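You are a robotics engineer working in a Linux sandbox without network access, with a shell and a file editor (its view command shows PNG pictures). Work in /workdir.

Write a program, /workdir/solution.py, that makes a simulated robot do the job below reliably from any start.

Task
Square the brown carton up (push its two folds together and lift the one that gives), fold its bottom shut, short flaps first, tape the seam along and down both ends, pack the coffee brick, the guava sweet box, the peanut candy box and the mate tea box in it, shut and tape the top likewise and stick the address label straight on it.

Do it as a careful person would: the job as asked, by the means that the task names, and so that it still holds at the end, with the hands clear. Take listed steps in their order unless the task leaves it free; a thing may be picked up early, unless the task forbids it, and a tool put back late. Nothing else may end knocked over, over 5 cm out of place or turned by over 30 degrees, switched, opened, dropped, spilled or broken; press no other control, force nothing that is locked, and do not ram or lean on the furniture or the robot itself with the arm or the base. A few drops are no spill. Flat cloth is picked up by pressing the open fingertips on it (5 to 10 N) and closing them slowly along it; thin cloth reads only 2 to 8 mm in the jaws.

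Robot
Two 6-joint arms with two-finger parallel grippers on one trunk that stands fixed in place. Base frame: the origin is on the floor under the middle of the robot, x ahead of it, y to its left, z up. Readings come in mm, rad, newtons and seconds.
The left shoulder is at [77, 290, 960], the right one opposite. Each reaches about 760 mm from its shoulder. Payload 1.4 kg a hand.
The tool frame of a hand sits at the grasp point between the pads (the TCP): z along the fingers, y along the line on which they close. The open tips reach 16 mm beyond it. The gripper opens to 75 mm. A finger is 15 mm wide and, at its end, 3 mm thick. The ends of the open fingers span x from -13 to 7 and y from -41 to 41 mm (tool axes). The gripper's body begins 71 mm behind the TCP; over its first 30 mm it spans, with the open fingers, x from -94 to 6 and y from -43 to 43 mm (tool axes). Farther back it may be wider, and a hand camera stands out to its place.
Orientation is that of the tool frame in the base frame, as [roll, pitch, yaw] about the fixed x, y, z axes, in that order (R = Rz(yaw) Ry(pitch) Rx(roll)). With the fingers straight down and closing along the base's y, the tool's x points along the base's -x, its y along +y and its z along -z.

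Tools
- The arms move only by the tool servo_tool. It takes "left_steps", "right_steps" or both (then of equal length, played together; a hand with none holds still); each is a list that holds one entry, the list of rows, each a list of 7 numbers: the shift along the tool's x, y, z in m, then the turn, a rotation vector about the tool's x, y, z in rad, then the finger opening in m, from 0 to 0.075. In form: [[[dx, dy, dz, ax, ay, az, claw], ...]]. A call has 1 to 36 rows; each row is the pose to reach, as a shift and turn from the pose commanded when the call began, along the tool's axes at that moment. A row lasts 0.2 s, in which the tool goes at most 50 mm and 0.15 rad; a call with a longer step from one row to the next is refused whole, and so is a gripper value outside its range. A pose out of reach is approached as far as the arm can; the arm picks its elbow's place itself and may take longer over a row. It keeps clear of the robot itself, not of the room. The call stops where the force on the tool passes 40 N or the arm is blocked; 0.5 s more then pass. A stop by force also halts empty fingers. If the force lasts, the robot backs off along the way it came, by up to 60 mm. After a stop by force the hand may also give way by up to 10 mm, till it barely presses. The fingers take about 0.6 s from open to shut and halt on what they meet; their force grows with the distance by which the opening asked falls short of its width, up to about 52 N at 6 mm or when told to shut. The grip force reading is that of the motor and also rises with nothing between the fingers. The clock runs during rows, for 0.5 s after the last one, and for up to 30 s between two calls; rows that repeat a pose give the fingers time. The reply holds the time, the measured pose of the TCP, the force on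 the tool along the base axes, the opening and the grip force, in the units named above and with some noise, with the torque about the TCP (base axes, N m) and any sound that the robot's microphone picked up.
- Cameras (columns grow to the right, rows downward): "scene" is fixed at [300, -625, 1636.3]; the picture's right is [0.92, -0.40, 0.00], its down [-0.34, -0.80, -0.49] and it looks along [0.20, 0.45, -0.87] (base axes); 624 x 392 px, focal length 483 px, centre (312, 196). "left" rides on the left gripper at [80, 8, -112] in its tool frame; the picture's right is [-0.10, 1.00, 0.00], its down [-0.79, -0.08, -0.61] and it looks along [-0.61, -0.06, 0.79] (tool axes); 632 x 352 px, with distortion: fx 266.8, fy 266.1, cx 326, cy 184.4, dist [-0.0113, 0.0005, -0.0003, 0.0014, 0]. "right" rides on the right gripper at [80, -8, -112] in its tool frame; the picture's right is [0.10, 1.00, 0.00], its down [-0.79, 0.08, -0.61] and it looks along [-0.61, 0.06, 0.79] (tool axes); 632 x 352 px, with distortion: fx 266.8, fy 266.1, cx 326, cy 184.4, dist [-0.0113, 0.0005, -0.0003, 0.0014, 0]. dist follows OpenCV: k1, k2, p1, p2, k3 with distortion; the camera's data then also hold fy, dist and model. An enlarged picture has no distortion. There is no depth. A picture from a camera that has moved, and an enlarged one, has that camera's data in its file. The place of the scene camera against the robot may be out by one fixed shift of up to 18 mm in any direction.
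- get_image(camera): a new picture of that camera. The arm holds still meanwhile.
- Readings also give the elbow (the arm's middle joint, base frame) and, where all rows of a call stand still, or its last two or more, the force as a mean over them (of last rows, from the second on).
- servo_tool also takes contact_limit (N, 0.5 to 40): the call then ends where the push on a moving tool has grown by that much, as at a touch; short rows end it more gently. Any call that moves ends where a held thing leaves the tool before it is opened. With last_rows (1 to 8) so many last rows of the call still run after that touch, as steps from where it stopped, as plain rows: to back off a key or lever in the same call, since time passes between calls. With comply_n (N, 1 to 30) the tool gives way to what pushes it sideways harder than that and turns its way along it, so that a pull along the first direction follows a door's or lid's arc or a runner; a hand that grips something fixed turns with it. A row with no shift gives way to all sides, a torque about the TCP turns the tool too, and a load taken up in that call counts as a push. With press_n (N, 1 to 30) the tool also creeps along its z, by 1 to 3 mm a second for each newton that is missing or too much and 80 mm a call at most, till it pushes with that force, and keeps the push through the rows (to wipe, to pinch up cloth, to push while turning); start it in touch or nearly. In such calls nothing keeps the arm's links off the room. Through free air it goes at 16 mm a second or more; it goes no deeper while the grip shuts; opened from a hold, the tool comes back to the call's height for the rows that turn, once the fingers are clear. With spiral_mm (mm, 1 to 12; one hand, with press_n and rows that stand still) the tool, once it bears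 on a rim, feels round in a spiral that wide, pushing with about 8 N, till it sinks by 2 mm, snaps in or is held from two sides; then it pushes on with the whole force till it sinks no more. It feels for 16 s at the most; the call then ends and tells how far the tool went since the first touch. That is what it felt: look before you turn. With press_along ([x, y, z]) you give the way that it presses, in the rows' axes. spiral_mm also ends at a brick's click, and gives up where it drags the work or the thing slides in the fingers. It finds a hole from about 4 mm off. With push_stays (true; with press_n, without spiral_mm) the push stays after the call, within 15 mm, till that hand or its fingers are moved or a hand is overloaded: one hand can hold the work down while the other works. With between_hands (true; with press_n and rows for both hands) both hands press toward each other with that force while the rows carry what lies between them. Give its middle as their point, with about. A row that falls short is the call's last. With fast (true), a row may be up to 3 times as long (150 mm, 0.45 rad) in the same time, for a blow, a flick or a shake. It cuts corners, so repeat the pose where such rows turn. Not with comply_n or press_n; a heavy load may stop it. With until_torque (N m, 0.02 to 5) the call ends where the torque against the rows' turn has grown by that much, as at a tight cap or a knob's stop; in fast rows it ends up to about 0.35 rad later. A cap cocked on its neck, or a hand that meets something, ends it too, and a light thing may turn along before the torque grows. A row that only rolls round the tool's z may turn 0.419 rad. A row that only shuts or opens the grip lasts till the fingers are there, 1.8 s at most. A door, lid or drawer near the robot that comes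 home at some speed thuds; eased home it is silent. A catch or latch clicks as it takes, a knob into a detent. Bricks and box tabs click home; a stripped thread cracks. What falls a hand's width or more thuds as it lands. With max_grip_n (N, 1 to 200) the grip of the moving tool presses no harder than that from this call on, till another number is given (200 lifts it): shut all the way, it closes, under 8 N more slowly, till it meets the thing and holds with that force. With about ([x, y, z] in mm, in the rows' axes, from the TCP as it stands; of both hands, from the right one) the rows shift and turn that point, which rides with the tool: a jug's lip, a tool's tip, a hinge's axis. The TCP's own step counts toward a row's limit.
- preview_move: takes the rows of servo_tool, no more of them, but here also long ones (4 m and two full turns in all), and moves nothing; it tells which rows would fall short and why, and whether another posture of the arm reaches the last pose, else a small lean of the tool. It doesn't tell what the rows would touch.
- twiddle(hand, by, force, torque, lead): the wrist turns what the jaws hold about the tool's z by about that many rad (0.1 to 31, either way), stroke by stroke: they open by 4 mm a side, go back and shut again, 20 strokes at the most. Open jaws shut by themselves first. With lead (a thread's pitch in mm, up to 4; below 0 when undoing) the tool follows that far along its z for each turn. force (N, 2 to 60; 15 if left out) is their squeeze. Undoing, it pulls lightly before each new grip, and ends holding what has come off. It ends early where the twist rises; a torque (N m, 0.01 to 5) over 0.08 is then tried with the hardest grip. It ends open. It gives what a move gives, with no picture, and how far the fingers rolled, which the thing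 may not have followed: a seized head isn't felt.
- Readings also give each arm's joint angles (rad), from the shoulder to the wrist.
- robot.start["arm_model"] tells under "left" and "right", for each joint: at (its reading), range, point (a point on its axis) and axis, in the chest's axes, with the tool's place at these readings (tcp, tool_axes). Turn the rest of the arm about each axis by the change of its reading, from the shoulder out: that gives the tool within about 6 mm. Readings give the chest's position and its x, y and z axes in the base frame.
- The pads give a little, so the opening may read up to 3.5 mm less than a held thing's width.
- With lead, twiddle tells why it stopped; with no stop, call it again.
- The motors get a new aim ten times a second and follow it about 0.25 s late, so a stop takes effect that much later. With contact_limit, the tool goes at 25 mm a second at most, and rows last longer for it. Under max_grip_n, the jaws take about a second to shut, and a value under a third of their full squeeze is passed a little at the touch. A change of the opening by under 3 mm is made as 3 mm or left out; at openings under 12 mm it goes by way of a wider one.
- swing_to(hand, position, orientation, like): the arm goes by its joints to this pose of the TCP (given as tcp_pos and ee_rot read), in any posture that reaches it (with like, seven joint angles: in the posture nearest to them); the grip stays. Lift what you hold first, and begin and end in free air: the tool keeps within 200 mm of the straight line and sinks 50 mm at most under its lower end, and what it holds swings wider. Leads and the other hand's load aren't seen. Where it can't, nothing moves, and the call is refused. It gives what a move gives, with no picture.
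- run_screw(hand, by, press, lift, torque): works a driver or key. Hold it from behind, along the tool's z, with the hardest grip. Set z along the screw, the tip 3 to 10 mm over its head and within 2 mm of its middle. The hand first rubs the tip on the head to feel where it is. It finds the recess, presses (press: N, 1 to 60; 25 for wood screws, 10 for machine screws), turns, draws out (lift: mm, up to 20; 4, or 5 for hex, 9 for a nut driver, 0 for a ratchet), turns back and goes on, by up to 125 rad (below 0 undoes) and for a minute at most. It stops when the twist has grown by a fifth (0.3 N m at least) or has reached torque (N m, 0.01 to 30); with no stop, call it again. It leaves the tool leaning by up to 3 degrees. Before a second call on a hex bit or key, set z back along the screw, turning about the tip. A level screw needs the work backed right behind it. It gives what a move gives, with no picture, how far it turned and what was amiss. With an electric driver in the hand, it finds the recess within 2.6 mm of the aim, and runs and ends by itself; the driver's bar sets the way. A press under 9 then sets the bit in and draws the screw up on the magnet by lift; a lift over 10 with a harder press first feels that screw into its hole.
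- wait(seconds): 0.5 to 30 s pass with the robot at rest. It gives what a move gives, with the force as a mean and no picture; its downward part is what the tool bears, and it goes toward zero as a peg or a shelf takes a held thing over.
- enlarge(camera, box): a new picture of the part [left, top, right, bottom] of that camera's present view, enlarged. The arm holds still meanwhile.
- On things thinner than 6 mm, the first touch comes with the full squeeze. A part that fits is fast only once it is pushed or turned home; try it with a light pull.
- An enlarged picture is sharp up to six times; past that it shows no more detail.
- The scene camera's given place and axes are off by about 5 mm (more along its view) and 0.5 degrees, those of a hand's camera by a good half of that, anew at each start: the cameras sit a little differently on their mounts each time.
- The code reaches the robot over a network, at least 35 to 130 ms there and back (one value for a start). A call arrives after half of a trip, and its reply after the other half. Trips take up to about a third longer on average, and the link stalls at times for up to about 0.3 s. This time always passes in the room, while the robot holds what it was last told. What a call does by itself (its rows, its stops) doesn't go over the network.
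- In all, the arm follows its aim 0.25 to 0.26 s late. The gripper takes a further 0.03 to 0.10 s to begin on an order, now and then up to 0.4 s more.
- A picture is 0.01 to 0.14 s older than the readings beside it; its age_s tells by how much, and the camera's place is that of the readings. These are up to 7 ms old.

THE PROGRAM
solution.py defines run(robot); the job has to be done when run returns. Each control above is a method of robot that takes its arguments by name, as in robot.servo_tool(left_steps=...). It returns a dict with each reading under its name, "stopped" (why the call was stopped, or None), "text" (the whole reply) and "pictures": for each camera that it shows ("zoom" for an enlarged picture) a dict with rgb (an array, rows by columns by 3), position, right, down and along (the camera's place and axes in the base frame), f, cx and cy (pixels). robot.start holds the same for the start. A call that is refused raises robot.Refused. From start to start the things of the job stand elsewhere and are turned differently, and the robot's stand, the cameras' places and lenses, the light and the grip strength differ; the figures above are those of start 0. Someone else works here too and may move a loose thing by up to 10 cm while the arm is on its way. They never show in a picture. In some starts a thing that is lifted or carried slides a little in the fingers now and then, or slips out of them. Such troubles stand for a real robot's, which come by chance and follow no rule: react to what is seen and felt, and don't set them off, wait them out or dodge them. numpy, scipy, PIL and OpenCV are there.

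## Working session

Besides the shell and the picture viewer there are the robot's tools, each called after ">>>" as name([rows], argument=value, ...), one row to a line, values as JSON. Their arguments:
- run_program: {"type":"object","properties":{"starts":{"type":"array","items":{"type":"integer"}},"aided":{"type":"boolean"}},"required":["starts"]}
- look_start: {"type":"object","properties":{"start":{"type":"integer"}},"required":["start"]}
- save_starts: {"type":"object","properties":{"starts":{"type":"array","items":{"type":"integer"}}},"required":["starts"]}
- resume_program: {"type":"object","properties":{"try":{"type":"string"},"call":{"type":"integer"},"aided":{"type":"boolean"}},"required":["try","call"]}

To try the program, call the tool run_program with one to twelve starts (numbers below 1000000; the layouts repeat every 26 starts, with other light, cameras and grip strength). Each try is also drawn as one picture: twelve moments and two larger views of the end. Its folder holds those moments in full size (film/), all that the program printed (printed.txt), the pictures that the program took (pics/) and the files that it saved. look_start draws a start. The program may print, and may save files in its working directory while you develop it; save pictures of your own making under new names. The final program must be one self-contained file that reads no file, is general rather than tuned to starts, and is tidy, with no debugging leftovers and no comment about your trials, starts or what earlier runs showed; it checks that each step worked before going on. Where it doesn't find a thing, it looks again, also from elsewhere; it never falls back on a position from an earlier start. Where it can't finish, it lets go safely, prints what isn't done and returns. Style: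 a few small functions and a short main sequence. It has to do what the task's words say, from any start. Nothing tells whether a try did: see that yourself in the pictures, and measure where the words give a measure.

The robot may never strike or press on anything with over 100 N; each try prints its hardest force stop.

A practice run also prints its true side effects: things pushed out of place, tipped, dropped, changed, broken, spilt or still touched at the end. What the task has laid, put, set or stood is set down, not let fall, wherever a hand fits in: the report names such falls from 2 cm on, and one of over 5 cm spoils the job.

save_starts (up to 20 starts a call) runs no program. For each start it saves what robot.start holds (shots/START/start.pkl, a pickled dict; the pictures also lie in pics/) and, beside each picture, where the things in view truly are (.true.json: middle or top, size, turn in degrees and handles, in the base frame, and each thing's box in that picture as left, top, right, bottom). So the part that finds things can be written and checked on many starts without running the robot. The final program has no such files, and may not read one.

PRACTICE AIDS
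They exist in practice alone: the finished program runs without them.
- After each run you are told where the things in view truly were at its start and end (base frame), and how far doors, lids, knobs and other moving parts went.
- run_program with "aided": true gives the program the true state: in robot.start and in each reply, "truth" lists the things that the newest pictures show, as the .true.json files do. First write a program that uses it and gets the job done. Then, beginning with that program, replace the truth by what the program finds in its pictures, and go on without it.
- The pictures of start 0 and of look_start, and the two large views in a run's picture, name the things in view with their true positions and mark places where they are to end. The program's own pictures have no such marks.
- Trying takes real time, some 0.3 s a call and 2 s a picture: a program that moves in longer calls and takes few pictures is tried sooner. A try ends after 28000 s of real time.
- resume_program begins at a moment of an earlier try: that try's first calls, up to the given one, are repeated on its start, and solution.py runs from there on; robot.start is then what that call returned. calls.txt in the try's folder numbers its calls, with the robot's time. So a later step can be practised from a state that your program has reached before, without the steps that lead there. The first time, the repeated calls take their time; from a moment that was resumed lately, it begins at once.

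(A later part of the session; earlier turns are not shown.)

```bash
cd /workdir && cat src/h_job.py src/i_handle.py src/z_main.py
```

```text
# ---------------------------------------------------------------- the robot among the things

STAND = skin([block((-100, 135), (-450, 450), (700, 885))], 25)
SIGHT = unit(vec(-0.42, 0, 0.9))  # where a hand's camera sees best, in the tool's axes


class Missed(Trouble):
    """A grip or a push that failed, and may be tried again once the thing has been found anew."""

    def __init__(self, text, thing=None):
        super().__init__(text)
        self.thing = thing


class Job(Rig):
    """The rig, with what it knows of the things on the table."""

    def __init__(self, robot):
        super().__init__(robot)
        self.things, self.clutter, self.held = make_things(), np.zeros((0, 3)), {}
        self.carton, self.gun, self.label = (self.things[name] for name in ("carton", "tape gun", "label"))

    def play(self, ways, jaws=None, hold=0, **options):
        done = super().play(ways, jaws, hold, **options)
        for hand, (thing, grip) in list(self.held.items()):
            thing.frame = self.read(hand) @ grip
            if hand in ways and not done and "left the tool" in self.now["text"]:
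                self.let_go(hand)
                raise Missed(f"the {thing.name} slipped out of the fingers", thing)
        return done

    def hold(self, hand, thing):
        self.held[hand] = (thing, inv(self.read(hand)) @ thing.frame)
        self.weight[hand] = (thing.weight, at(inv(self.read(hand)), thing.middle()))

    def let_go(self, hand):
        self.held.pop(hand, None)
        self.weight[hand] = (0, TIP)

    def carrying(self, hand, frame):
        """The tool's pose for the held thing to lie in this frame."""
        return frame @ inv(self.held[hand][1])

    def body(self, hand, tool, jaw=None):
        """Points all over an arm and its load."""
        parts = arm_skin(hand, 5 * round((self.jaw[hand] if jaw is None else jaw) / 5))
        if hand in self.held:
            thing, grip = self.held[hand]
            parts = parts + [(6, skin(thing.parts(grip), 15))]
        return np.vstack(arm_at(hand, tool, parts))

    def obstacles(self, *but):
        """All but these things and hands, for measuring gaps."""
        loads = [thing for thing, _ in self.held.values()]
        things = [thing for thing in self.things.values() if thing not in (*but, *loads) and thing.frame is not None]
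        arms = [self.body(hand, self.read(hand)) for hand in SIDE if hand not in but]
        return cKDTree(np.vstack([STAND, self.clutter, *arms, *(skin(thing.parts()) for thing in things)]))

    def ease(self, hand, tools, obstacles, jaw=None, enough=10.0):
        """The least of the joints' room (degrees) and half the gap to obstacles (mm) at these poses."""
        least = min(enough, *(self.room(hand, tool) for tool in tools))
        return min(least, *(gap(self.body(hand, tool, jaw), obstacles) / 2 - 2 for tool in tools)) if least > 0 else least

    def raised(self, hand, tool, by):
        return self.leant(hand, pose(by * Z) @ tool)

    def route(self, hand, tool, jaw):
        """The stops of a way to a pose that is clear of things."""
        obstacles, widest, start = self.obstacles(hand), max(self.jaw[hand], jaw or 0), self.goal[hand]

        @lru_cache(maxsize=None)
        def leg(a, b):
            tools = self.joint_way(hand, stops[a], stops[b])
            clouds = (self.body(hand, tool, self.jaw[hand] if a == 0 else widest) for tool in tools)
            return min(min(gap(cloud, obstacles), cloud[:, 2].min() - TABLE + 5) for cloud in clouds)

        stops = [start, tool, tip_at((330, 340 * SIDE[hand], 1050), aim(0, 35))]
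        stops += [self.raised(hand, end @ pose(-back * Z), up) for end in (start, tool) for back, up in ((0, 70), (70, 30), (30, 160))]
        choices = [[()] + [(k,) for k in group if self.room(hand, stops[k]) > 2] for group in ((2,), (3, 4, 5), (6, 7, 8))]
        routes = [(0, *first, *middle, *last, 1) for middle, first, last in product(*choices)]
        enough = min(22, leg(0, 0) - 3, leg(1, 1) - 3)
        route = best(sorted(routes, key=len), lambda route: min(map(leg, route, route[1:])), enough)
        return [stops[k] for k in route[1:]]

    def travel(self, hand, tool, jaw=None):
        """Goes to a pose through free air."""
        for _ in range(3):
            *stops, _ = self.route(hand, tool, jaw)
            if all(self.swing(hand, stop, jaw if k else None) for k, stop in enumerate(stops)):
                if self.swing(hand, tool, jaw, hold=2) and near_to(fk(hand, self.motors(hand)), self.sent[hand], 60, 15):
                    return
            self.forget(hand)
            self.go(hand, self.raised(hand, self.goal[hand], 40), speed=60)
        raise Trouble(f"the {hand} arm is stopped on its way")

    def park(self, *hands):
        for hand in hands:
            if apart(self.goal[hand], parked(hand))[0] > 20:
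                self.travel(hand, parked(hand), 75)

    def watching(self, hand, thing, turn=0):
        """A pose from which a hand's camera has a good view of a thing."""
        s, middle, obstacles = SIDE[hand], thing.middle(), self.obstacles(hand)
        distance = 210 + max(norm(part - middle).max() for part in thing.parts())
        eye, tools = self.bracket[hand][:3, 3], []
        for way, steep, spin in product((115, 135, 95, 155, 180), (50, 65), range(0, 360, 30)):
            sight = -rot(Z, s * (way + turn)) @ rot(Y, -steep) @ X
            tools.append(tip_at(middle - distance * sight, axes(sight, rot(sight, spin) @ Z) @ axes(SIGHT, X).T, eye))
        return best(tools, lambda tool: self.ease(hand, [tool], obstacles, 75, 15), 15)

    def glance(self, thing, hands=SIDE):
        """Finds a thing anew from where the cameras are."""
        views = [self.photo(hand) for hand in hands] + self.scene_photos(thing)
        return fit(thing, views, [other for other in self.things.values() if other is not thing])

    def scene_photos(self, thing):
        spots = self.overview.pixels(np.vstack([np.vstack(part) for part in thing.parts()]))
        size = self.overview.free.shape[::-1]
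        low, high = np.clip([spots.min(0) - 35, spots.max(0) + 35], 0, size).astype(int).tolist()
        return [self.photo("scene", low + high)] if min(np.subtract(high, low)) > 60 else []

    def look(self, thing, hands=None):
        """Finds a thing anew, with the hands drawn back to see it; from elsewhere too if need be."""
        if not hands:
            hands = SIDE if thing is self.carton else ["left" if thing.frame[1, 3] > -150 else "right"]
            self.park(*(hand for hand in SIDE if hand not in hands))
        for turn in (0, 30, -30, 15, 0):
            expected = thing.frame
            for hand in hands:
                self.travel(hand, self.watching(hand, thing, turn), 75)
            if self.glance(thing, hands) and apart(expected, thing.frame)[0] < 60:
                return
        raise Trouble(f"the {thing.name} can't be found")


def gap(points, obstacles):
    return min(obstacles.query(points, distance_upper_bound=40)[0].min(), 40)


def best(choices, score, enough=np.inf):
    """The first choice whose score is enough, or else the one with the highest."""
    scored = []
    for choice in choices:
        scored.append((score(choice), choice))
        if scored[-1][0] >= enough:
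            break
    return max(scored, key=lambda pair: pair[0])[1]
# ---------------------------------------------------------------- taking and putting

ASKEW = 10  # degrees by which a grip may lean and still hold
HANDLE = vec(-50, -17, 27)  # where the gun is gripped: ahead to move it, reversed to tape with it
AHEAD, REVERSED = [pose(HANDLE, aim(0, tilt)) for tilt in (16, 26, 36, 44)], pose(HANDLE, aim(180, -15))


def persist(job, thing, done, act, tries=4):
    """Acts, and looks at what came of it, till the thing is as it should be."""
    for _ in range(tries):
        if done():
            return
        try:
            act()
        except Missed as miss:
            recover(job, miss, thing)
        job.look(thing)
    if not done():
        raise Trouble(f"the {thing.name} didn't come right in {tries} tries")


def recover(job, miss, but=None):
    print(f"Once more, as {miss}.")
    withdraw(job)
    if miss.thing not in (None, but):
        job.look(miss.thing)


def withdraw(job):
    """Opens the hands and draws them back."""
    for hand in (hand for hand in SIDE if not near_to(job.goal[hand], parked(hand), 20, 10)):
        job.let_go(hand)
        job.go(hand, job.read(hand), min(job.width(hand) + 16, 75), hold=3)
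        job.go(hand, job.raised(hand, job.goal[hand] @ pose(-35 * Z), 45), speed=80)


def take(job, hand, thing, grip, jaw, widths, squeeze=200, way_in=55 * Z):
    """Takes a loose thing by a grip that is given in its frame; the fingers have to halt between two widths."""
    first = thing.frame
    for _ in range(3):
        seen = thing.frame
        job.travel(hand, job.leant(hand, pose(way_in) @ seen @ grip, 3), jaw)
        if not job.glance(thing, [hand]) or not near_to(first, thing.frame, 30, 12):
            raise Missed(f"the {thing.name} is no longer where it was", thing)
        if near_to(seen, thing.frame, 12, 8):
            break
    tool = job.leant(hand, thing.frame @ grip, 4, ASKEW)
    job.go(hand, job.leant(hand, pose(0.7 * way_in) @ tool, 3), speed=60)
    job.settle(hand)
    there = job.go(hand, tool, contact_limit=12) and near_to(job.read(hand), tool, 16, 10)
    if not there or not widths[0] < job.grip(hand, 0, max_grip_n=squeeze) < widths[1]:
        raise Missed(f"the fingers didn't get hold of the {thing.name}", thing)
    off = inv(job.read(hand)) @ thing.frame @ grip
    thing.frame = job.read(hand) @ pose(off[:3, 3] * (1, 0, 1), spun(rotvec(off) * Y)) @ inv(grip)
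    job.hold(hand, thing)


def put_down(job, hand, frame, jaw, above=30):
    tool = job.carrying(hand, frame)
    job.travel(hand, pose(above * Z) @ tool)
    job.settle(hand)
    job.go(hand, pose(4 * Z) @ tool, speed=60)
    job.let_go(hand)
    job.go(hand, tool, speed=20)
    job.grip(hand, jaw)
    job.go(hand, job.raised(hand, tool, 60))


def room_at_gun(job, frame, grip, up=30):
    return min(job.room("right", pose(z * Z) @ frame @ grip) for z in (0, up))


def take_gun(job, grip, up):
    take(job, "right", job.gun, grip, 60, (16, 30))
    job.go("right", job.leant("right", pose(up * Z) @ job.goal["right"], 2, ASKEW), speed=90)


def draw_gun_near(job):
    """Drags the gun by a slanting grip from where it can't be lifted."""
    grips = [job.gun.frame @ pose(HANDLE + 8 * Z, aim(toward)) for toward in (0, 180)]
    tool = best((job.leant("right", grip, 4) for grip in grips), lambda tool: job.room("right", tool), 4)
    job.travel("right", job.raised("right", tool, 60), 70)
    job.go("right", tool, speed=50)
    job.grip("right", 0, max_grip_n=20)
    job.shift("right", 80 * unit((shoulder("right") - tool[:3, 3]) * (1, 0.5, 0)), speed=60)
    job.grip("right", 70)
    job.go("right", job.raised("right", job.goal["right"], 60))


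def move_gun(job, place):
    """Sets the gun in a place; by stages, if the wrist can't turn it so far at once."""
    def room(how):
        return min(room_at_gun(job, frame, how[1]) for frame in (job.gun.frame, how[0]))

    def act():
        stages = [pose(place[:3, 3], blend(job.gun.frame, place, share)) for share in (1, 0.7, 0.4)]
        stage, grip = best(list(product(stages, [*AHEAD, REVERSED])), room, 3)
        if room((stage, grip)) < 0:
            draw_gun_near(job)
        else:
            take_gun(job, grip, 30)
            put_down(job, "right", stage, 60)

    persist(job, job.gun, lambda: near_to(job.gun.frame, place, 16, 8), act, 7)
# ---------------------------------------------------------------- the job

def get_ready(job):
    views = survey(job)
    points = calibrate(job, views)
    if not find_things(job, views) and not find_things(job, survey(job, aside=50)):
        raise Trouble("some things can't be found: " + ", ".join(name for name, thing in job.things.items() if not thing.seen))
    job.overview, job.clutter, job.gun_home = views[0], clutter(job, points), job.gun.frame


def shut_bottom(job):
    set_upright(job)
    fold_flaps(job)


def put_gun_back(job):
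    move_gun(job, job.gun_home)


STEPS = (("find the things", get_ready), ("square the carton up", square_up), ("fold its bottom shut", shut_bottom),
         ("tape its bottom", tape), ("turn it over", turn_over), ("pack the goods", pack), ("fold its top shut", fold_flaps),
         ("tape its top", tape), ("stick the label on", label_carton), ("put the tape gun back", put_gun_back))


def run(robot):
    job = Job(robot)
    for number, (_, step) in enumerate(STEPS):
        try:
            step(job)
        except Trouble as trouble:
            print(f"Stopped, as {trouble}. Not done:", ", ".join(words for words, _ in STEPS[number:]))
            withdraw(job)
            break
    job.park(*SIDE)
```

```bash
cd /workdir && cat src/k_flaps.py src/m_pack.py
```

```text
# ---------------------------------------------------------------- standing the carton up, and folding its flaps

FOLD_YAW, TAPE_YAW = -88, -48


def station(job, yaw):
    """Where the carton stands to be worked on: in line with the tray, and clear of it and of the feeder."""
    edge = min(nearest_corner(job, name)[1] for name in ("tray", "feeder"))
    half = np.abs(rot(Z, yaw)[1]) @ (103.5, 78.5, 0)
    x = 430 if yaw == TAPE_YAW else np.clip(job.things["tray"].frame[0, 3] - 20, 420, 445)
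    return x, min(-216, edge - half - 20), yaw


def edge_grip(along, slant, turn, out=62):
    """A pinch on a flap, in its frame; with no slant the fingers point at the hinge."""
    z = rot(Y, -slant) @ -Z
    return pose((along, -BOARD / 2, out), axes(z, np.cross(turn * Y, z)))


def pinch(job, hand, way, jaw=32):
    job.travel(hand, way[0], jaw)
    job.settle(hand)
    job.go(hand, way[1:], speed=60)
    if not 1.2 < job.grip(hand, 0, max_grip_n=200) < 8:
        raise Missed("the fingers didn't get hold of a flap")


def rest_angle(most):
    """Where a flap comes to rest that has been folded so far."""
    return 0.575 * most - 6.9


def stand_up(job):
    """Lifts the lying carton by its uppermost flap, and sets it down with its open end up."""
    carton, obstacles, end = job.carton, job.obstacles(*SIDE, job.carton), vec(*station(job, FOLD_YAW))
    start, flap = vec(*carton.frame[:2, 3], carton.yaw()), carton.flap("far")
    frames = [carton.placed(*(end + pitch / 80 * (start - end)), pitch, 14) for pitch in (76, 60, 40, 20, 0)]

    def way(how):
        along, slant, dip = how
        tool = flap @ edge_grip(along, slant, -1)
        first = pose(tool[:3, 3], rot(carton.frame[:3, 0], -dip) @ tool[:3, :3])
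        return [pose(flap[:3, :3] @ (20, -12, 45)) @ first, first] + [frame @ inv(carton.frame) @ tool for frame in frames]

    tools = way(best(list(product((40, 20, 60), (-60, -50, -70), (12, 18))), lambda how: job.ease("left", way(how), obstacles, 30), 8))
    job.park("right")
    pinch(job, "left", tools[:2])
    job.hold("left", carton)
    job.go("left", tools[2:], speed=100, spin=30)
    job.shift("left", -15 * Z, speed=40)
    job.let_go("left")
    job.grip("left", 25)
    job.go("left", job.raised("left", job.goal["left"], 50), speed=70)
    carton.frame = carton.placed(*end)


def crease(job, wall):
    """Folds a short flap halfway by a pinch. So creased, it keeps the walls square."""
    carton, obstacles = job.carton, job.obstacles(*SIDE, job.carton)
    others = cKDTree(skin([part for part in carton.parts()[0:3] + carton.parts()[6:9]], 6))
    first = carton.angles[wall]

    def way(how, angles=(0, 0.5, 1)):
        return [carton.flap(wall, first + share * (52 - first)) @ edge_grip(*how[1:]) for share in angles]

    def ease(how):
        least = job.ease(how[0], way(how), obstacles, 5)
        return min(least, gap(job.body(how[0], way(how)[-1], 5), others) * 1.5) if least > 3 else least

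    how = best(list(product(("right", "left"), (-25, 25, -10, 10), (15, -15, 30, -30), (1, -1))), ease, 10)
    hand, tools = how[0], way(how, np.linspace(0, 1, 6))
    job.park(other(hand))
    pinch(job, hand, [job.raised(hand, tools[0], 48), tools[0]])
    job.go(hand, tools[1:] + tools[4:1:-1], speed=60, spin=30)
    job.grip(hand, 20)
    job.go(hand, job.raised(hand, tools[2] @ pose(-15 * Z), 40), speed=80)
    carton.angles[wall] = rest_angle(52)


def other(hand):
    return "left" if hand == "right" else "right"


def fold_short_flaps(job, most):
    """Pushes both short flaps in at once, so that the light carton stays in its place."""
    carton = job.carton

    def tool(hand, angle, off=7):
        toward = np.interp(angle, (20, 85), (10, 6) if hand == "left" else (165, 178)) + carton.yaw()
        spot = at(carton.flap(hand, angle), (0, -off, np.interp(angle, (60, 100), (52, 46))))
        return tip_at(spot, aim(toward, np.interp(angle, (20, 90, 140), (45, 40, 34))))

    first = carton.folded("left", "right")
    for hand in ("right", "left"):
        job.travel(hand, job.raised(hand, tool(hand, first, 26), 50), 0)
    job.move({hand: tool(hand, first, 22) for hand in SIDE})
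    job.move({hand: [tool(hand, angle) for angle in np.linspace(first + 5, most, 12)] for hand in SIDE}, speed=60, hold=1)
    job.move({hand: [tool(hand, angle) for angle in np.linspace(most, 70, 5)] + [job.raised(hand, tool(hand, 70), 75)] for hand in SIDE}, speed=80)
    carton.angles.update(left=rest_angle(most - 8), right=rest_angle(most - 8))


def by_its_end(carton, wall, angle, out=0):
    """The left hand's pinch on the left end of a long flap."""
    k = 1 if wall == "far" else -1
    return carton.flap(wall, angle) @ edge_grip(k * (86 + out), -k * 75, -k, 56 + out / 4)


def fold_long_flap(job, wall, then_to=None):
    """Rolls a long flap in by its end, while the right hand keeps the short ones down till it covers them."""
    carton = job.carton
    first = carton.angles[wall]
    palm = carton.frame @ tip_at((-44, -18 if wall == "far" else 18, 49), aim(180, 45, 180), (-5, 0, 16))
    obstacles = job.obstacles(*SIDE, carton)
    most = best(range(96, 71, -3), lambda angle: job.ease("left", [by_its_end(carton, wall, angle)], obstacles, 5), 1.5)
    pinch(job, "left", [by_its_end(carton, wall, first, 45), by_its_end(carton, wall, first)], 36)
    if carton.folded("left", "right") < 80:
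        job.travel("right", pose(95 * Z) @ palm, 0)
        job.go("right", palm, speed=60)
        job.go("left", [by_its_end(carton, wall, angle) for angle in np.linspace(first, 31, 4)], spin=30)
        job.go("right", [pose(100 * Z) @ palm, job.raised("right", pose(140 * carton.frame[:3, 0]) @ palm, 70)], speed=90)
        first = 31
    job.go("left", [by_its_end(carton, wall, angle) for angle in (*np.linspace(first, most, 7), *np.linspace(most, 42, 4))], spin=30)
    carton.angles.update({wall: 40, "left": 87, "right": 87})
    if then_to is not None:
        slide(job, wall, 42, then_to)
    job.grip("left", 25)
    job.go("left", by_its_end(carton, wall, 42, 45))


def slide(job, wall, angle, place):
    """Slides the carton to a place by the flap that the left hand holds."""
    carton = job.carton
    grip, start = inv(carton.frame) @ by_its_end(carton, wall, angle), carton.frame
    job.go("left", [blend(start, place, share) @ grip for share in (0.25, 0.5, 0.75, 1)], speed=60, spin=25)
    carton.frame = place


def reposition(job, yaw):
    """Sees to it that the standing carton is at its station."""
    carton, place = job.carton, job.carton.placed(*station(job, yaw))

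    def act():
        angle = carton.angles["near"]
        pinch(job, "left", [by_its_end(carton, "near", angle, 45), by_its_end(carton, "near", angle)], 36)
        slide(job, "near", angle, place)
        job.grip("left", 25)
        job.go("left", by_its_end(carton, "near", angle, 45))

    persist(job, carton, lambda: near_to(carton.frame, place, 18, 7), act)


def set_upright(job):
    persist(job, job.carton, job.carton.stands, lambda: stand_up(job))


def fold_flaps(job):
    """Folds the short flaps, then the long ones, which stay ajar till they are held for the tape."""
    carton, empty = job.carton, job.carton.other_end < 45
    for wall in ("right", "left") if empty else ():
        persist(job, carton, lambda: carton.folded(wall) > 13, lambda: crease(job, wall))
    reposition(job, FOLD_YAW)
    persist(job, carton, lambda: carton.folded("left", "right") > 52, lambda: fold_short_flaps(job, 142 if empty else 130))
    reposition(job, FOLD_YAW)
    persist(job, carton, lambda: carton.folded("far") > 27, lambda: fold_long_flap(job, "far"))
    place = carton.placed(*station(job, TAPE_YAW))
    persist(job, carton, lambda: carton.folded("near") > 27, lambda: fold_long_flap(job, "near", place))
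    reposition(job, TAPE_YAW)


def end_pushes(axis, pitch, push=0.0, off=0.0, share=1.0):
    """Both hands at the carton's end walls: the left turns it with open fingertips, the right is the pivot."""
    hows = {"left": (27 + pitch, 10, 0), "right": vec(60, 68, 205) + share * vec(-15, -23, -25)}
    tools = {}
    for hand, (swung, slant, roll) in hows.items():
        s = SIDE[hand]
        clear = rot(Z, min(0, -56 - heading(axis[:3, 0])) * (hand == "left"))  # of the robot's trunk
        turn = clear @ rot(X, swung) @ rot(Y, s * slant) @ axes(s * X, -Z) @ rot(Z, roll)
        tools[hand] = loaded(hand, axis @ tip_at(-s * (103.5 + off) * X, turn), s * push * axis[:3, 0])
    return tools


def together(rows):
    return {hand: [row[hand] for row in rows] for hand in SIDE}


def tip_over(job):
    """Lays the carton on its side, its taped end away from the robot."""
    carton, (x, y, yaw) = job.carton, station(job, FOLD_YAW + 3)

    def axis(frame):
        return flat(*at(frame, (0, -33, 1.5)), heading(frame[:3, 0]))

    def on_the_way(pitch, up):
        return axis(carton.placed(x, y, yaw, pitch, up))

    start = axis(carton.frame)
    for hand, tool in end_pushes(start, 0, off=24, share=0).items():
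        job.travel(hand, tool @ pose(-10 * Z), 54 if hand == "left" else 0)
    job.move(end_pushes(start, 0, off=18, share=0))
    job.move(end_pushes(start, 0, 13, share=0), speed=30)
    job.move(together([end_pushes(blend(start, on_the_way(0, 0), share), 0, 13, share=share) for share in (0.25, 0.5, 0.75, 1)]), speed=80, spin=30)
    job.move(together([end_pushes(on_the_way(pitch, 16), pitch, 13) for pitch in range(0, -91, -10)]), speed=70, spin=30)
    job.move(together([end_pushes(on_the_way(-90, -2), -90, 13), end_pushes(on_the_way(-90, 0), -90, off=25)]), speed=40)
    job.move(end_pushes(on_the_way(-90, 60), -90, off=30))
    carton.angles.update(dict.fromkeys(WALLS, 0.0), corner=90.0)
    carton.other_end, carton.solids = 90.0, []
    carton.frame = carton.placed(x, y, yaw, 90)


def turn_over(job):
    persist(job, job.carton, lambda: job.carton.other_end > 45, lambda: tip_over(job))
    set_upright(job)
# ---------------------------------------------------------------- packing

PITCH = 12  # of the hand in the carton, which lifts its camera over the flap
SLOTS = ((1, 40, 12), (-1, 40, 12), (1, -24, -4), (-1, -24, -4))  # the end, the way across, and the hand's lean


def box_grip(good, end, pitch):
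    """Fingers on a box's long sides, the camera over one end."""
    return flat(0, 0, GOODS[good.name][2], 90 - 90 * end) @ tip_at((-14, 0, -16), aim(180, -pitch))


def grip_for(job, hand, good, frames, obstacles, least, leans=(0, 6, ASKEW)):
    """The most upright grip with which a hand has room at a box in these frames; None if there is none."""
    pitches = (12, 4, 20, -4) if hand == "right" else (0, 12, -12, 24, -24, -36)
    for lean, pitch, end in product(leans, pitches, (1, -1)):
        tools = (job.leant(hand, pose(up * Z) @ frame @ box_grip(good, end, pitch), 4, most)
                 for up, most in ((0, lean), (45, 20)) for frame in frames)
        if all(job.ease(hand, [tool], obstacles, 65) > least for tool in tools):
            return end, pitch


def take_box(job, hand, good, how):
    take(job, hand, good, box_grip(good, *how), 72, (28, 58), squeeze=12)
    job.go(hand, job.leant(hand, pose(50 * Z) @ job.goal[hand], 3), speed=100)


def free_places(job, good):
    """Places for a box on the tray's floor or on the table, those nearest to the right shoulder first."""
    tray = job.things["tray"]
    others, outline = job.obstacles(*SIDE, good, tray), good.shape()[0][0] + 0.0
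    spots = sorted(product(range(300, 481, 20), range(-120, 141, 20)), key=lambda spot: norm(spot - shoulder("right")[:2]))
    for (x, y), yaw in product(spots, (135, 90, 0)):
        corners = np.abs(at(inv(tray.frame) @ flat(x, y, TABLE, yaw), outline))[:, :2] - (100, 85)
        on_tray, beside = corners.max() < -8, corners.min(0).max() > 14 and x > nearest_corner(job, "tray")[0] + 5
        place = flat(x, y, TABLE + 4 * on_tray, yaw)
        if (on_tray or beside) and gap(skin(good.parts(place)), others) > 18:
            yield place


def bring_near(job, good, least):
    """The left hand sets a box where the right one can take it. Tells whether there was such a place."""
    obstacles = job.obstacles(*SIDE, good, job.things["tray"])
    if not grip_for(job, "left", good, [good.frame], obstacles, least):
        return False
    for lean, place in product((2, 6), free_places(job, good)):
        if grip_for(job, "right", good, [place], obstacles, 3, [lean]):
            for turned in (place, place @ flat(0, 0, 0, 180)):
                if how := grip_for(job, "left", good, [good.frame, turned], obstacles, least):
                    job.park("right")
                    take_box(job, "left", good, how)
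                    put_down(job, "left", turned, job.width("left") + 17, above=45)
                    job.look(good)
                    return True
    return False


def put_in(job, good, how, slot):
    end, across, lean = slot
    carton = job.carton
    job.park("left")
    take_box(job, "right", good, how)
    spot = vec(44 * end, across, -47)
    off = at(job.held["right"][1] @ box_grip(good, *how), TIP) - TIP
    tool = carton.frame @ pose(spot, rot(X, lean)) @ box_grip(good, end, PITCH) @ pose(-off[0] * X)
    tool = pose((TABLE + 9 - min(part[..., 2].min() for part in good.parts(tool @ job.held["right"][1]))) * Z) @ tool
    inward = -carton.frame[:3, :3] @ (spot * (0.5, 0.5, 0))
    way = [job.raised("right", pose(inward) @ tool, 195), pose(90 * Z + inward / 2) @ tool, pose(45 * Z) @ tool]
    job.travel("right", way[0])
    job.go("right", way[1:], speed=100)
    job.settle("right")
    job.go("right", tool, contact_limit=10)
    if job.read("right")[2, 3] > tool[2, 3] + 12:
        raise Missed(f"the {good.name} came down on something", good)
    job.let_go("right")
    job.grip("right", job.width("right") + 10)
    job.go("right", way[::-1], speed=100)
    good.frame = carton.frame @ pose(spot)


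def inside(carton, good):
    return all(np.abs(at(inv(carton.frame), good.middle())) < (85, 62, 35))


def pack(job):
    """Packs the goods in the order asked; one that no hand can get at waits till the others have made room."""
    goods, carton = [job.things[name] for name in GOODS], job.carton
    for _ in range(16):
        waiting = [good for good in goods if not inside(carton, good)]
        if not waiting:
            for name in GOODS:
                del job.things[name]
            return
        reposition(job, FOLD_YAW)
        for least, good in product((3, 1, 0), waiting):
            try:
                if how := grip_for(job, "right", good, [good.frame], job.obstacles(*SIDE, good, job.things["tray"]), least):
                    put_in(job, good, how, SLOTS[len(goods) - len(waiting)])
                    if not job.glance(good, ["right"]):
                        job.look(good)
                    job.look(carton, ["right"])
                elif not bring_near(job, good, least):
                    continue
            except Missed as miss:
                recover(job, miss)
            break
    raise Trouble("not all of the goods are in the carton")
```

```bash
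cd /workdir && cat src/f_things.py src/g_find.py
```

```text
# ---------------------------------------------------------------- the things

BOARD, FLAP = 3.5, 76.0
WALLS = ("near", "right", "far", "left")
GOODS = {"coffee brick": (75, 48, 40), "guava sweet box": (75, 50, 34), "peanut candy box": (72, 46, 38),
         "mate tea box": (70, 50, 40)}
ROLLER = vec(141, -50, 29)  # in the tape gun's frame
CARRIES = {"tray": GOODS, "feeder": ["label"]}
FEEDER = 75  # its height


class Thing:
    """Solids in a frame whose origin lies in the middle of their underside."""

    at_first = pose((0, 0, TABLE + FEEDER))  # about how it lies when the job begins, once it has come to rest

    def __init__(self, name, solids, paints, weight=0.0, floor=TABLE):
        self.name, self.solids, self.paints, self.weight, self.floor = name, solids, paints.split(), weight, floor
        self.frame, self.angles, self.seen = None, {}, None

    def shape(self):
        return self.solids

    def parts(self, frame=None):
        return [at(self.frame if frame is None else frame, solid) for solid in self.shape()]

    def corners(self):
        return at(self.frame, np.vstack([solid.reshape(-1, 3) for solid in self.shape()]))

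    def middle(self):
        corners = self.corners()
        return (corners.min(0) + corners.max(0)) / 2

    def yaw(self):
        return heading(self.frame[:3, 0])

    def seated(self, frame):
        return flat(*frame[:2, 3], self.floor or frame[2, 3], heading(frame[:3, 0]))

    def like(self, frame, **angles):
        """A copy that has come to rest from this frame."""
        twin = copy(self)
        twin.angles = self.angles | angles
        twin.frame = twin.seated(frame)
        return twin

    def turned(self, degrees):
        return self.like(pose(self.frame[:3, 3], rot(Z, degrees) @ self.frame[:3, :3]))

    def ranges(self):
        """The least and the most of each angle that is free."""
        return {}

    def turns(self):
        return range(0, 360, 30) if len(self.shape()) > 1 else range(-60, 91, 30)

    def stances(self):
        """How it may lie if a step has gone wrong."""
        return [self, self.seen] if self.seen else []


def hinge(wall, corner):
    """The frame at the upper edge of a carton's wall, inside: x along it, y inward."""
    ways = [200 * X, 150 * rot(Z, corner) @ X]
    ways += [-way for way in ways]
    k = WALLS.index(wall)
    return pose(ways[k - 1] / 2 + (47 if k % 2 else 50.5) * Z, axes(Z, ways[k]))


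@lru_cache(maxsize=1000)
def panels(wall, corner, upper, lower):
    """A wall and its two flaps, at these angles."""
    half, free = (100, 100) if wall in ("near", "far") else (75, 71.5)
    frame, flap = hinge(wall, corner), block((-free, free), (-BOARD, 0), (0, FLAP))
    high = 2 * frame[2, 3]
    return [at(frame, block((-half, half), (-BOARD, 0), (-high, 0))), at(frame @ pose(turn=rot(X, -upper)), flap),
            at(frame @ pose(-high * Z, rot(Y, 180) @ rot(X, -lower)), flap)]


class Carton(Thing):
    """Its frame lies amid the walls: x from left to right, z toward the end whose flaps are worked on."""

    at_first = pose(turn=rot(Z, -90) @ rot(X, 90))

    def __init__(self):
        super().__init__("carton", [], "card", 0.6)
        self.angles = dict.fromkeys(WALLS, 0.0) | {"corner": 2.0}  # of these flaps, and between the walls
        self.other_end = 0.0  # the angle of the other flaps

    def hinge(self, wall):
        return hinge(wall, self.angles["corner"])

    def flap(self, wall, angle=None):
        """The frame of a flap on the table: z from its hinge to its edge."""
        return self.frame @ self.hinge(wall) @ pose(turn=rot(X, -(self.angles[wall] if angle is None else angle)))

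    def shape(self):
        return sum((panels(wall, self.angles["corner"], self.angles[wall], self.other_end) for wall in WALLS), []) + self.solids

    def folded(self, *walls):
        return min(self.angles[wall] for wall in walls)

    def stands(self):
        return self.frame[2, 2] > 0.7

    def seated(self, frame):
        return self.placed(*frame[:2, 3], heading(frame[:3, 0]), 0 if frame[2, 2] > 0.7 else 90)

    def ranges(self):
        flaps = dict.fromkeys(("near", "far", "left", "right") if self.stands() else (), (-25, 90))
        return ({"corner": (45 if self.stands() else 2, 110)} if self.other_end < 45 else {}) | flaps

    def turns(self):
        return range(0, 360, 30) if self.angles["corner"] < 50 else range(-60, 91, 30)

    def stances(self):
        loose = self.seen and self.other_end < 45 and not self.stands()
        return super().stances() + [self.like(self.frame, corner=corner) for corner in (2, 18, 36, 56, 80) if loose]

    def placed(self, x, y, yaw, pitch=0.0, up=0.0):
        """Its frame on the table, or up above it; with a pitch of 90 it lies, its open end to the robot."""
        turn = rot(Z, yaw) @ rot(X, pitch)
        return pose((x, y, TABLE + up - min((solid @ turn[2]).min() for solid in self.shape())), turn)


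def make_things():
    gun = [drum(33, 8, 55, (4, 54)), drum(33, 8, 37.5, (54, 55)), block((-152, -25), (-28, -6), (13, 45)),
           drum(*ROLLER[:2], 12.5, (4, 54))]
    things = [Carton(), Thing("tape gun", gun, "yellow red red black", 5.0),
              Thing("label", [block((-50, 50), (-35, 35), (0, 0.3))], "white", floor=None),
              Thing("feeder", [block((-51, 59), (-60, 60), (0, FEEDER))], "black")]
    things += [Thing(name, [block((-a / 2, a / 2), (-b / 2, b / 2), (0, c))], paint, 1.5, TABLE + 3.5)
               for (name, (a, b, c)), paint in zip(reversed(GOODS.items()), ("green", "yellow", "pink", "brown"))]
    things += [Thing("tray", [block((-100, 100), (-85, 85), (0, 12))], "steel")]
    return {thing.name: thing for thing in things}
# ---------------------------------------------------------------- finding things

BINS = 12  # directions of edges
COARSE, MEDIUM, FINE = 14, 7, 3  # by how many mm an edge may lie off at the stages of a search
SURE, LIKELY, AS_EXPECTED = 0.3, 0.18, 0.06  # qualities of a fit, and what it adds that a thing is in its place
GRID = np.insert(np.moveaxis(np.mgrid[230:760:5.0, -800:400:5.0], 0, -1), 2, TABLE, axis=2)  # all that is in reach
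TONES = np.array([[1 / 3, 1 / 3, 1 / 3], [1, -1, 0], [0, 1, -1]], np.float32)
PAINTS = {  # by how much lighter, redder and yellower than the table they are
    "card": lambda light, red, yellow: (red + yellow > 11) & (yellow > 5),
    "brown": lambda light, red, yellow: (abs(red - yellow - 32 - light / 9) < 26) & (red > 1 - light / 8) & (yellow > -20) & (light < 15),
    "pink": lambda light, red, yellow: (red > 6) & (yellow < -19),
    "yellow": lambda light, red, yellow: (red > 8) & (yellow > 22),
    "green": lambda light, red, yellow: red < -24,
    "red": lambda light, red, yellow: (red > 14) & (red - yellow > 25),
    "steel": lambda light, red, yellow: (red + yellow < -8) & (red > -19) & (light > -65),
    "black": lambda light, red, yellow: (red + yellow < -20) & (red > -22) & (light < 10),
    "white": lambda light, red, yellow: (red + yellow < -24) & (light > 22)}


def tones(rgb, floor=6):
    return 100 * np.log(rgb + np.float32(floor)) @ TONES.T


def blurred(image, sigma):
    return cv2.GaussianBlur(np.float32(image), (0, 0), sigma)


def edge_maps(rgb):
    """For each direction, how clearly (0 to 1) an edge runs through each pixel."""
    image = blurred(tones(rgb, 25) * np.float32([1, 2.5, 2.5]), 0.8)
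    across, down = (cv2.Sobel(image, -1, *order, scale=1 / 8) for order in ((1, 0), (0, 1)))
    (v, u), powers = np.mgrid[-5:6, -5:6], []
    for angle in np.arange(BINS) * np.pi / BINS:
        c, s = float(np.cos(angle)), float(np.sin(angle))
        line = np.exp(-((u * c + v * s) / 4.5) ** 4 - ((v * c - u * s) / 0.7) ** 2)
        powers.append(cv2.transform(cv2.filter2D(c * down - s * across, -1, line / line.sum()) ** 2, np.ones((1, 3))))
    strongest = cv2.dilate(np.max(powers, 0), np.ones((3, 3))) + 0.01
    return [power / (power + 6) * (power / strongest) ** 2 for power in powers]


class Mesh:
    """Points on the edges and faces of some solids, as weights of their corners."""

    def __init__(self, solids, step):
        self.step, corners = step, np.vstack([np.vstack(solid) for solid in solids])
        weights, edges, quads, self.faces, self.firsts, first = np.eye(len(corners)), [], [], [], [], 0
        for number, solid in enumerate(solids):
            low, high = first + np.arange(2 * len(solid[0])).reshape(2, -1)
            first = high[-1] + 1
            sides = [(low[i - 1], low[i], high[i - 1], high[i]) for i in range(len(low))]
            edges += [pair for a, b, c, d in sides for pair in ((a, b), (c, d), (a, c))[:3 if len(low) == 4 else 2]]
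            self.firsts.append(len(self.faces))
            for face in [[side] for side in sides] + [[(ring[i], ring[i + 1], ring[-1 - i], ring[-2 - i])
                                                       for i in range(len(low) // 2 - 1)] for ring in (low[::-1], high)]:
                quads += [(quad, len(self.faces), number) for quad in face]
                self.faces.append(face[0][:3])

        def shares(a, b, pitch):
            count = int(norm(corners[a] - corners[b]) / pitch + 0.7)
            return (np.arange(count) + 0.5) / max(count, 1)

        self.rim, self.along = np.swapaxes([(weights[[a, b]].T @ (1 - s, s), weights[b] - weights[a])
                                            for a, b in edges for s in shares(a, b, step)], 0, 1)
        self.spots, self.face, self.solid = map(np.array, zip(*[
            (weights[[a, b, c, d]].T @ np.outer((1 - t, t), (1 - s, s)).ravel(), face, number)
            for (a, b, c, d), face, number in quads for s in shares(a, b, 1.5 * step) for t in shares(b, d, 1.5 * step)]))

    def planes(self, corners):
        a, b, c = corners[np.transpose(self.faces)]
        normals = unit(np.cross(b - a, c - a))
        return normals, (normals * a).sum(1)

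    def unhidden(self, points, planes, eye):
        normals, offsets = planes
        start, end = (np.float32(place @ normals.T - offsets + 0.4) for place in (eye, points))
        share = start / (start - end + 1e-4)
        enters = np.maximum.reduceat(np.where(start > 0, np.where(end > 0, 2, share), 0), self.firsts, axis=1)
        leaves = np.minimum.reduceat(np.where((start <= 0) & (end > 0), share, 1), self.firsts, axis=1)
        return (enters >= leaves).all(1)


class Sight:
    """What a picture tells for or against a thing's edges and paints at each pixel."""

    def __init__(self, view, thing, others):
        self.eye, middle = view.frame[:3, 3], thing.middle()
        self.distance = norm(middle - self.eye)
        view = deepcopy(view)
        view.hide([part for other in others for part in other.parts() if in_the_way(part, self.eye, middle)], 1)
        zoom = min(1, 1.1 * self.distance / view.lens[0, 0])
        rgb, free = (cv2.resize(image, None, fx=zoom, fy=zoom, interpolation=cv2.INTER_AREA) for image in (view.rgb, view.free))
        self.free = np.pad(np.float32(free[2:-2, 2:-2]), 2)
        self.camera = np.array([[zoom, 0, zoom / 2], [0, zoom, zoom / 2], [0, 0, 1]]) @ view.lens @ inv(view.frame)[:3]
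        colours = cv2.split(np.float32(tones(blurred(rgb, 1.2)) - view.table_tone))
        against = np.where(PAINTS["steel"](*colours), -0.1, -0.4)  # any paint may look like steel where it glares
        paints = [blurred(np.where(PAINTS[paint](*colours), 0.6, against), 1.5) * self.free for paint in thing.paints]
        edges, self.maps, self.per_mm = edge_maps(rgb), {}, zoom * view.lens[0, 0] / self.distance
        for scale in (COARSE, MEDIUM, FINE):
            pixels = scale * self.per_mm
            wide = [blurred(cv2.dilate(edge * self.free, np.ones((int(pixels + 1) | 1,) * 2)), pixels / 3.5) for edge in edges]
            usual = [np.maximum(cv2.blur(edge, (int(3 * pixels + 15) | 1,) * 2), 0.22) for edge in wide]
            self.maps[scale] = np.stack([*((np.array(wide) - usual) * self.free), *paints])

    def pixels(self, points, moves):
        seen = np.float32(self.camera @ moves) @ np.float32(np.insert(points, 3, 1, axis=1).T)
        return np.moveaxis(seen[:, :2] / np.maximum(seen[:, 2:], 1e-3), 1, 0)

    def tally(self, mesh, corners, planes, scale, moves):
        """The evidence for each move of a thing, and how much of the thing is in view before the moves."""
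        rim, along, spots = mesh.rim @ corners, unit(mesh.along @ corners), mesh.spots @ corners
        facing = (planes[0][mesh.face] * unit(self.eye - spots)).sum(1)
        edges, faces = mesh.unhidden(rim, planes, self.eye), facing > 0.1
        faces[faces] = mesh.unhidden(spots[faces], planes, self.eye)
        rim, along = rim[edges], along[edges]
        here, on = (np.complex64((1, 1j) @ self.pixels(rim + by * along, STAY)[:, 0]) for by in (0, mesh.step))
        layers = np.r_[np.round(np.angle(on - here) * BINS / np.pi).astype(int) % BINS,
                       np.minimum(BINS + mesh.solid[faces], len(self.maps[scale]) - 1)]
        weights = np.r_[norm(np.cross(along, unit(self.eye - rim))) / crowding(here, on - here + 0.01, FINE * self.per_mm), facing[faces]]
        weights *= min(2, (400 / self.distance) ** 0.5)
        u, v = self.pixels(np.vstack([rim, spots[faces]]), np.vstack([moves, STAY]))
        u, v = np.clip(u, 0, self.free.shape[1] - 1).astype(int), np.clip(v, 0, self.free.shape[0] - 1).astype(int)
        return self.maps[scale][layers, v[:-1], u[:-1]] @ weights, self.free[v[-1], u[-1]] @ weights


def crowding(places, steps, width):
    """How many bits of edge, given as complex pixels, lie on top of each one."""
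    offs = (places[:, None] - places) / steps
    shared = np.maximum(1 - np.abs(offs.real), 0) * np.maximum(1 - np.abs(offs.imag * np.abs(steps) / (1.5 * width)), 0)
    return (shared * (np.abs(np.sin(np.angle(steps)[:, None] - np.angle(steps))) < 0.35)).sum(1)


def in_the_way(part, eye, point):
    """Whether a solid may hide what is round a point: it lies higher, or no face has both eye and point outside."""
    low, high = part
    up = high[0] - low[0]
    normals, places = np.vstack([np.cross(np.roll(low, -1, 0) - low, up), up, -up]), np.vstack([low, high[0], low[0]])
    return part[..., 2].min() > point[2] - 3 or not np.all([((end - places) * normals).sum(1) > -1e-6 for end in (eye, point)], 0).any()


class Search:
    """Moves and bends copies of a thing till they fit some pictures."""

    def __init__(self, thing, views, others):
        self.radius = norm(thing.corners() - thing.middle()).max()
        self.mesh = Mesh(thing.shape(), 14 if isinstance(thing, Carton) else 5)
        self.sights = [Sight(view, thing, others) for view in views]

    def tally(self, thing, scale, moves):
        corners = thing.corners()
        planes = self.mesh.planes(corners)
        return list(zip(*(sight.tally(self.mesh, corners, planes, scale, moves) for sight in self.sights)))

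    def shifted(self, thing, scale, reach, turns, step, count=1):
        """The best few places on a grid round a thing, as (score, thing)."""
        line, origin = np.arange(-reach, reach + 0.01, step), pose(thing.frame[:3, 3])
        moves = np.repeat([origin @ flat(0, 0, 0, turn) @ inv(origin) for turn in turns], len(line) ** 2, 0)
        shifts = np.tile(list(product(line, line)), (len(turns), 1))
        moves[:, :2, 3] += shifts
        scores, found = sum(self.tally(thing, scale, moves)[0]) - 0.02 * norm(shifts), []
        for _ in range(count):
            k = scores.argmax()
            found.append((scores[k], thing.like(moves[k] @ thing.frame)))
            scores[norm(shifts - shifts[k]) < 2.5 * step] = -np.inf
        return found

    def nudged(self, thing, scale, step):
        return self.shifted(thing, scale, 2 * step, np.arange(-2, 3) * np.degrees(1.3 * step / self.radius), step)[0]

    def bent(self, thing, expected, scale, span, step):
        for name, (least, most) in thing.ranges().items():
            angles = np.unique(np.clip(thing.angles[name] + np.arange(-span, span + 1, step), least, most))
            choices = [thing.like(thing.frame, **{name: angle}) for angle in angles]
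            scored = [self.shifted(choice, scale, scale if name == "corner" else 0, [0], scale / 2)[0] for choice in choices]
            thing = max(scored, key=lambda pair: pair[0] - min(abs(pair[1].angles[name] - expected.angles[name]), 20) / 5)[1]
        return thing

    def found(self, expected, turns):
        """The best fit in a wide circle round where a thing is expected, as (score, thing)."""
        rough = [pair for turn in turns for pair in self.shifted(expected.turned(turn), COARSE, 120, (-10, 0, 10), 10, 3)]
        rough = [expected] + [thing for _, thing in sorted(rough, key=first_of)[-4:]]
        thing = max((self.nudged(self.nudged(thing, COARSE, 6)[1], MEDIUM, 3) for thing in rough), key=first_of)[1]
        thing = self.nudged(self.bent(thing, expected, MEDIUM, 120, 6), MEDIUM, 3)[1]
        thing = self.nudged(self.bent(thing, expected, MEDIUM, 120, 6), FINE, 2)[1]
        return self.nudged(self.bent(thing, thing, FINE, 4, 2), FINE, 0.7)

    def quality(self, thing):
        """The evidence per bit in view; each picture may be a little off."""
        scores, in_view = self.tally(thing, FINE, np.array([pose(shift) for shift in product((-4, -2, 0, 2, 4), repeat=3)]))
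        return np.max(scores, 1).sum() / (sum(in_view) + 30)


def first_of(pair):
    return pair[0]


def best_fit(expected, views, others):
    """Looks for a thing in some pictures: as it should lie, or else as it may. Gives the quality and a fitted copy."""
    search = Search(expected, views, others)
    fits = [search.found(expected, (0,) if expected.seen else expected.turns())]
    if search.quality(fits[0][1]) < SURE:
        fits += [search.found(stance, stance.turns()) for stance in expected.stances()]
    found = max(fits, key=first_of)[1]
    return search.quality(found), found


def adopt(thing, quality, found):
    if quality > LIKELY:
        vars(thing).update(vars(found), seen=found, angles=dict(found.angles))
    return quality > LIKELY


def fit(thing, views, others):
    """Tells whether some pictures show a thing, and takes its place from them."""
    quality, found = best_fit(thing.like(thing.frame), views, others)
    return adopt(thing, quality + AS_EXPECTED * near_to(found.frame, thing.frame, 20, 10), found)


def colours_at(view, points):
    """Which of some points a picture shows, and their tones against the table's."""
    u, v = np.moveaxis(np.clip(view.pixels(points), -9, 9999).astype(np.float32), -1, 0)
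    shown, rgb = (cv2.remap(image, u, v, cv2.INTER_NEAREST) for image in (view.free, cv2.blur(view.rgb, (3, 3))))
    return shown > 0, np.float32(tones(rgb) - view.table_tone)


def likely_spots(thing, views, others):
    """The places on the table where a thing's colours show most, at its height."""
    corners = thing.like(thing.at_first).corners()
    width, points = np.ptp(corners, axis=0)[:2].min(), GRID + (corners[:, 2].max() - TABLE) * Z
    shown, colours = map(np.array, zip(*(colours_at(view, points) for view in views)))
    shares = [(PAINTS[paint](*np.moveaxis(colours, -1, 0)) & shown).sum(0) / (shown.sum(0) + 2) for paint in thing.paints[:2]]
    votes = np.prod([blurred(share, width / 20) for share in shares], 0)
    for other in others:
        distance = norm((points - other.middle())[..., :2])
        votes[distance < 0.6 * np.ptp(other.corners(), axis=0)[:2].min()] = 0
        if thing.name in GOODS and other.name in GOODS:
            votes /= 1 + (distance / 200) ** 4  # they share the tray
    for _ in range(3):
        spot = points.reshape(-1, 3)[votes.argmax()]
        votes[norm(points - spot) < width] = 0
        yield spot


def discover(thing, spots, views, others):
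    """Looks for a thing at some places, in the pictures that show them best."""
    def fit_at(spot):
        around = spot + 40 * np.array(list(product((-1, 0, 1), (-1, 0, 1), [0])))[None]
        ways = [view.frame[:3, 3] - spot for view in views]
        worth = [colours_at(view, around)[0].mean() ** 3 * way[2] / max(norm(way), 300) ** 1.5 for view, way in zip(views, ways)]
        return best_fit(thing.like(pose(spot, thing.at_first)), [views[k] for k in np.argsort(worth)[-6:]], others)

    adopt(thing, *best(map(fit_at, spots), first_of, SURE))


def find_things(job, views):
    """Looks for the things that have not been found yet. Tells whether all of them are known now."""
    for camera, tone in job.table_tone.items():
        looks = [colours_at(view, GRID[20:-15, 20:-30]) for view in views if view.camera == camera]
        tone += np.median(np.vstack([colours[shown] for shown, colours in looks]), 0)
    for thing in (thing for thing in job.things.values() if not thing.seen):
        known = [other for other in job.things.values() if other.seen]
        loads = [other.middle() for other in known if other.name in CARRIES.get(thing.name, ())]
        discover(thing, [np.mean(loads, 0)] if loads else likely_spots(thing, views, known), views, known)
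    return all(thing.seen for thing in job.things.values())


def clutter(job, points):
    """Those of the points that belong to other things on the table, which the arms have to keep clear of."""
    points = points[(np.abs(points - (600, -200, TABLE + 225)) < (300, 750, 200)).all(1)]
    points = points[job.obstacles().query(points)[0] > 30]
    return points[cKDTree(points).query_ball_point(points, 45, return_length=True) > 4]
```

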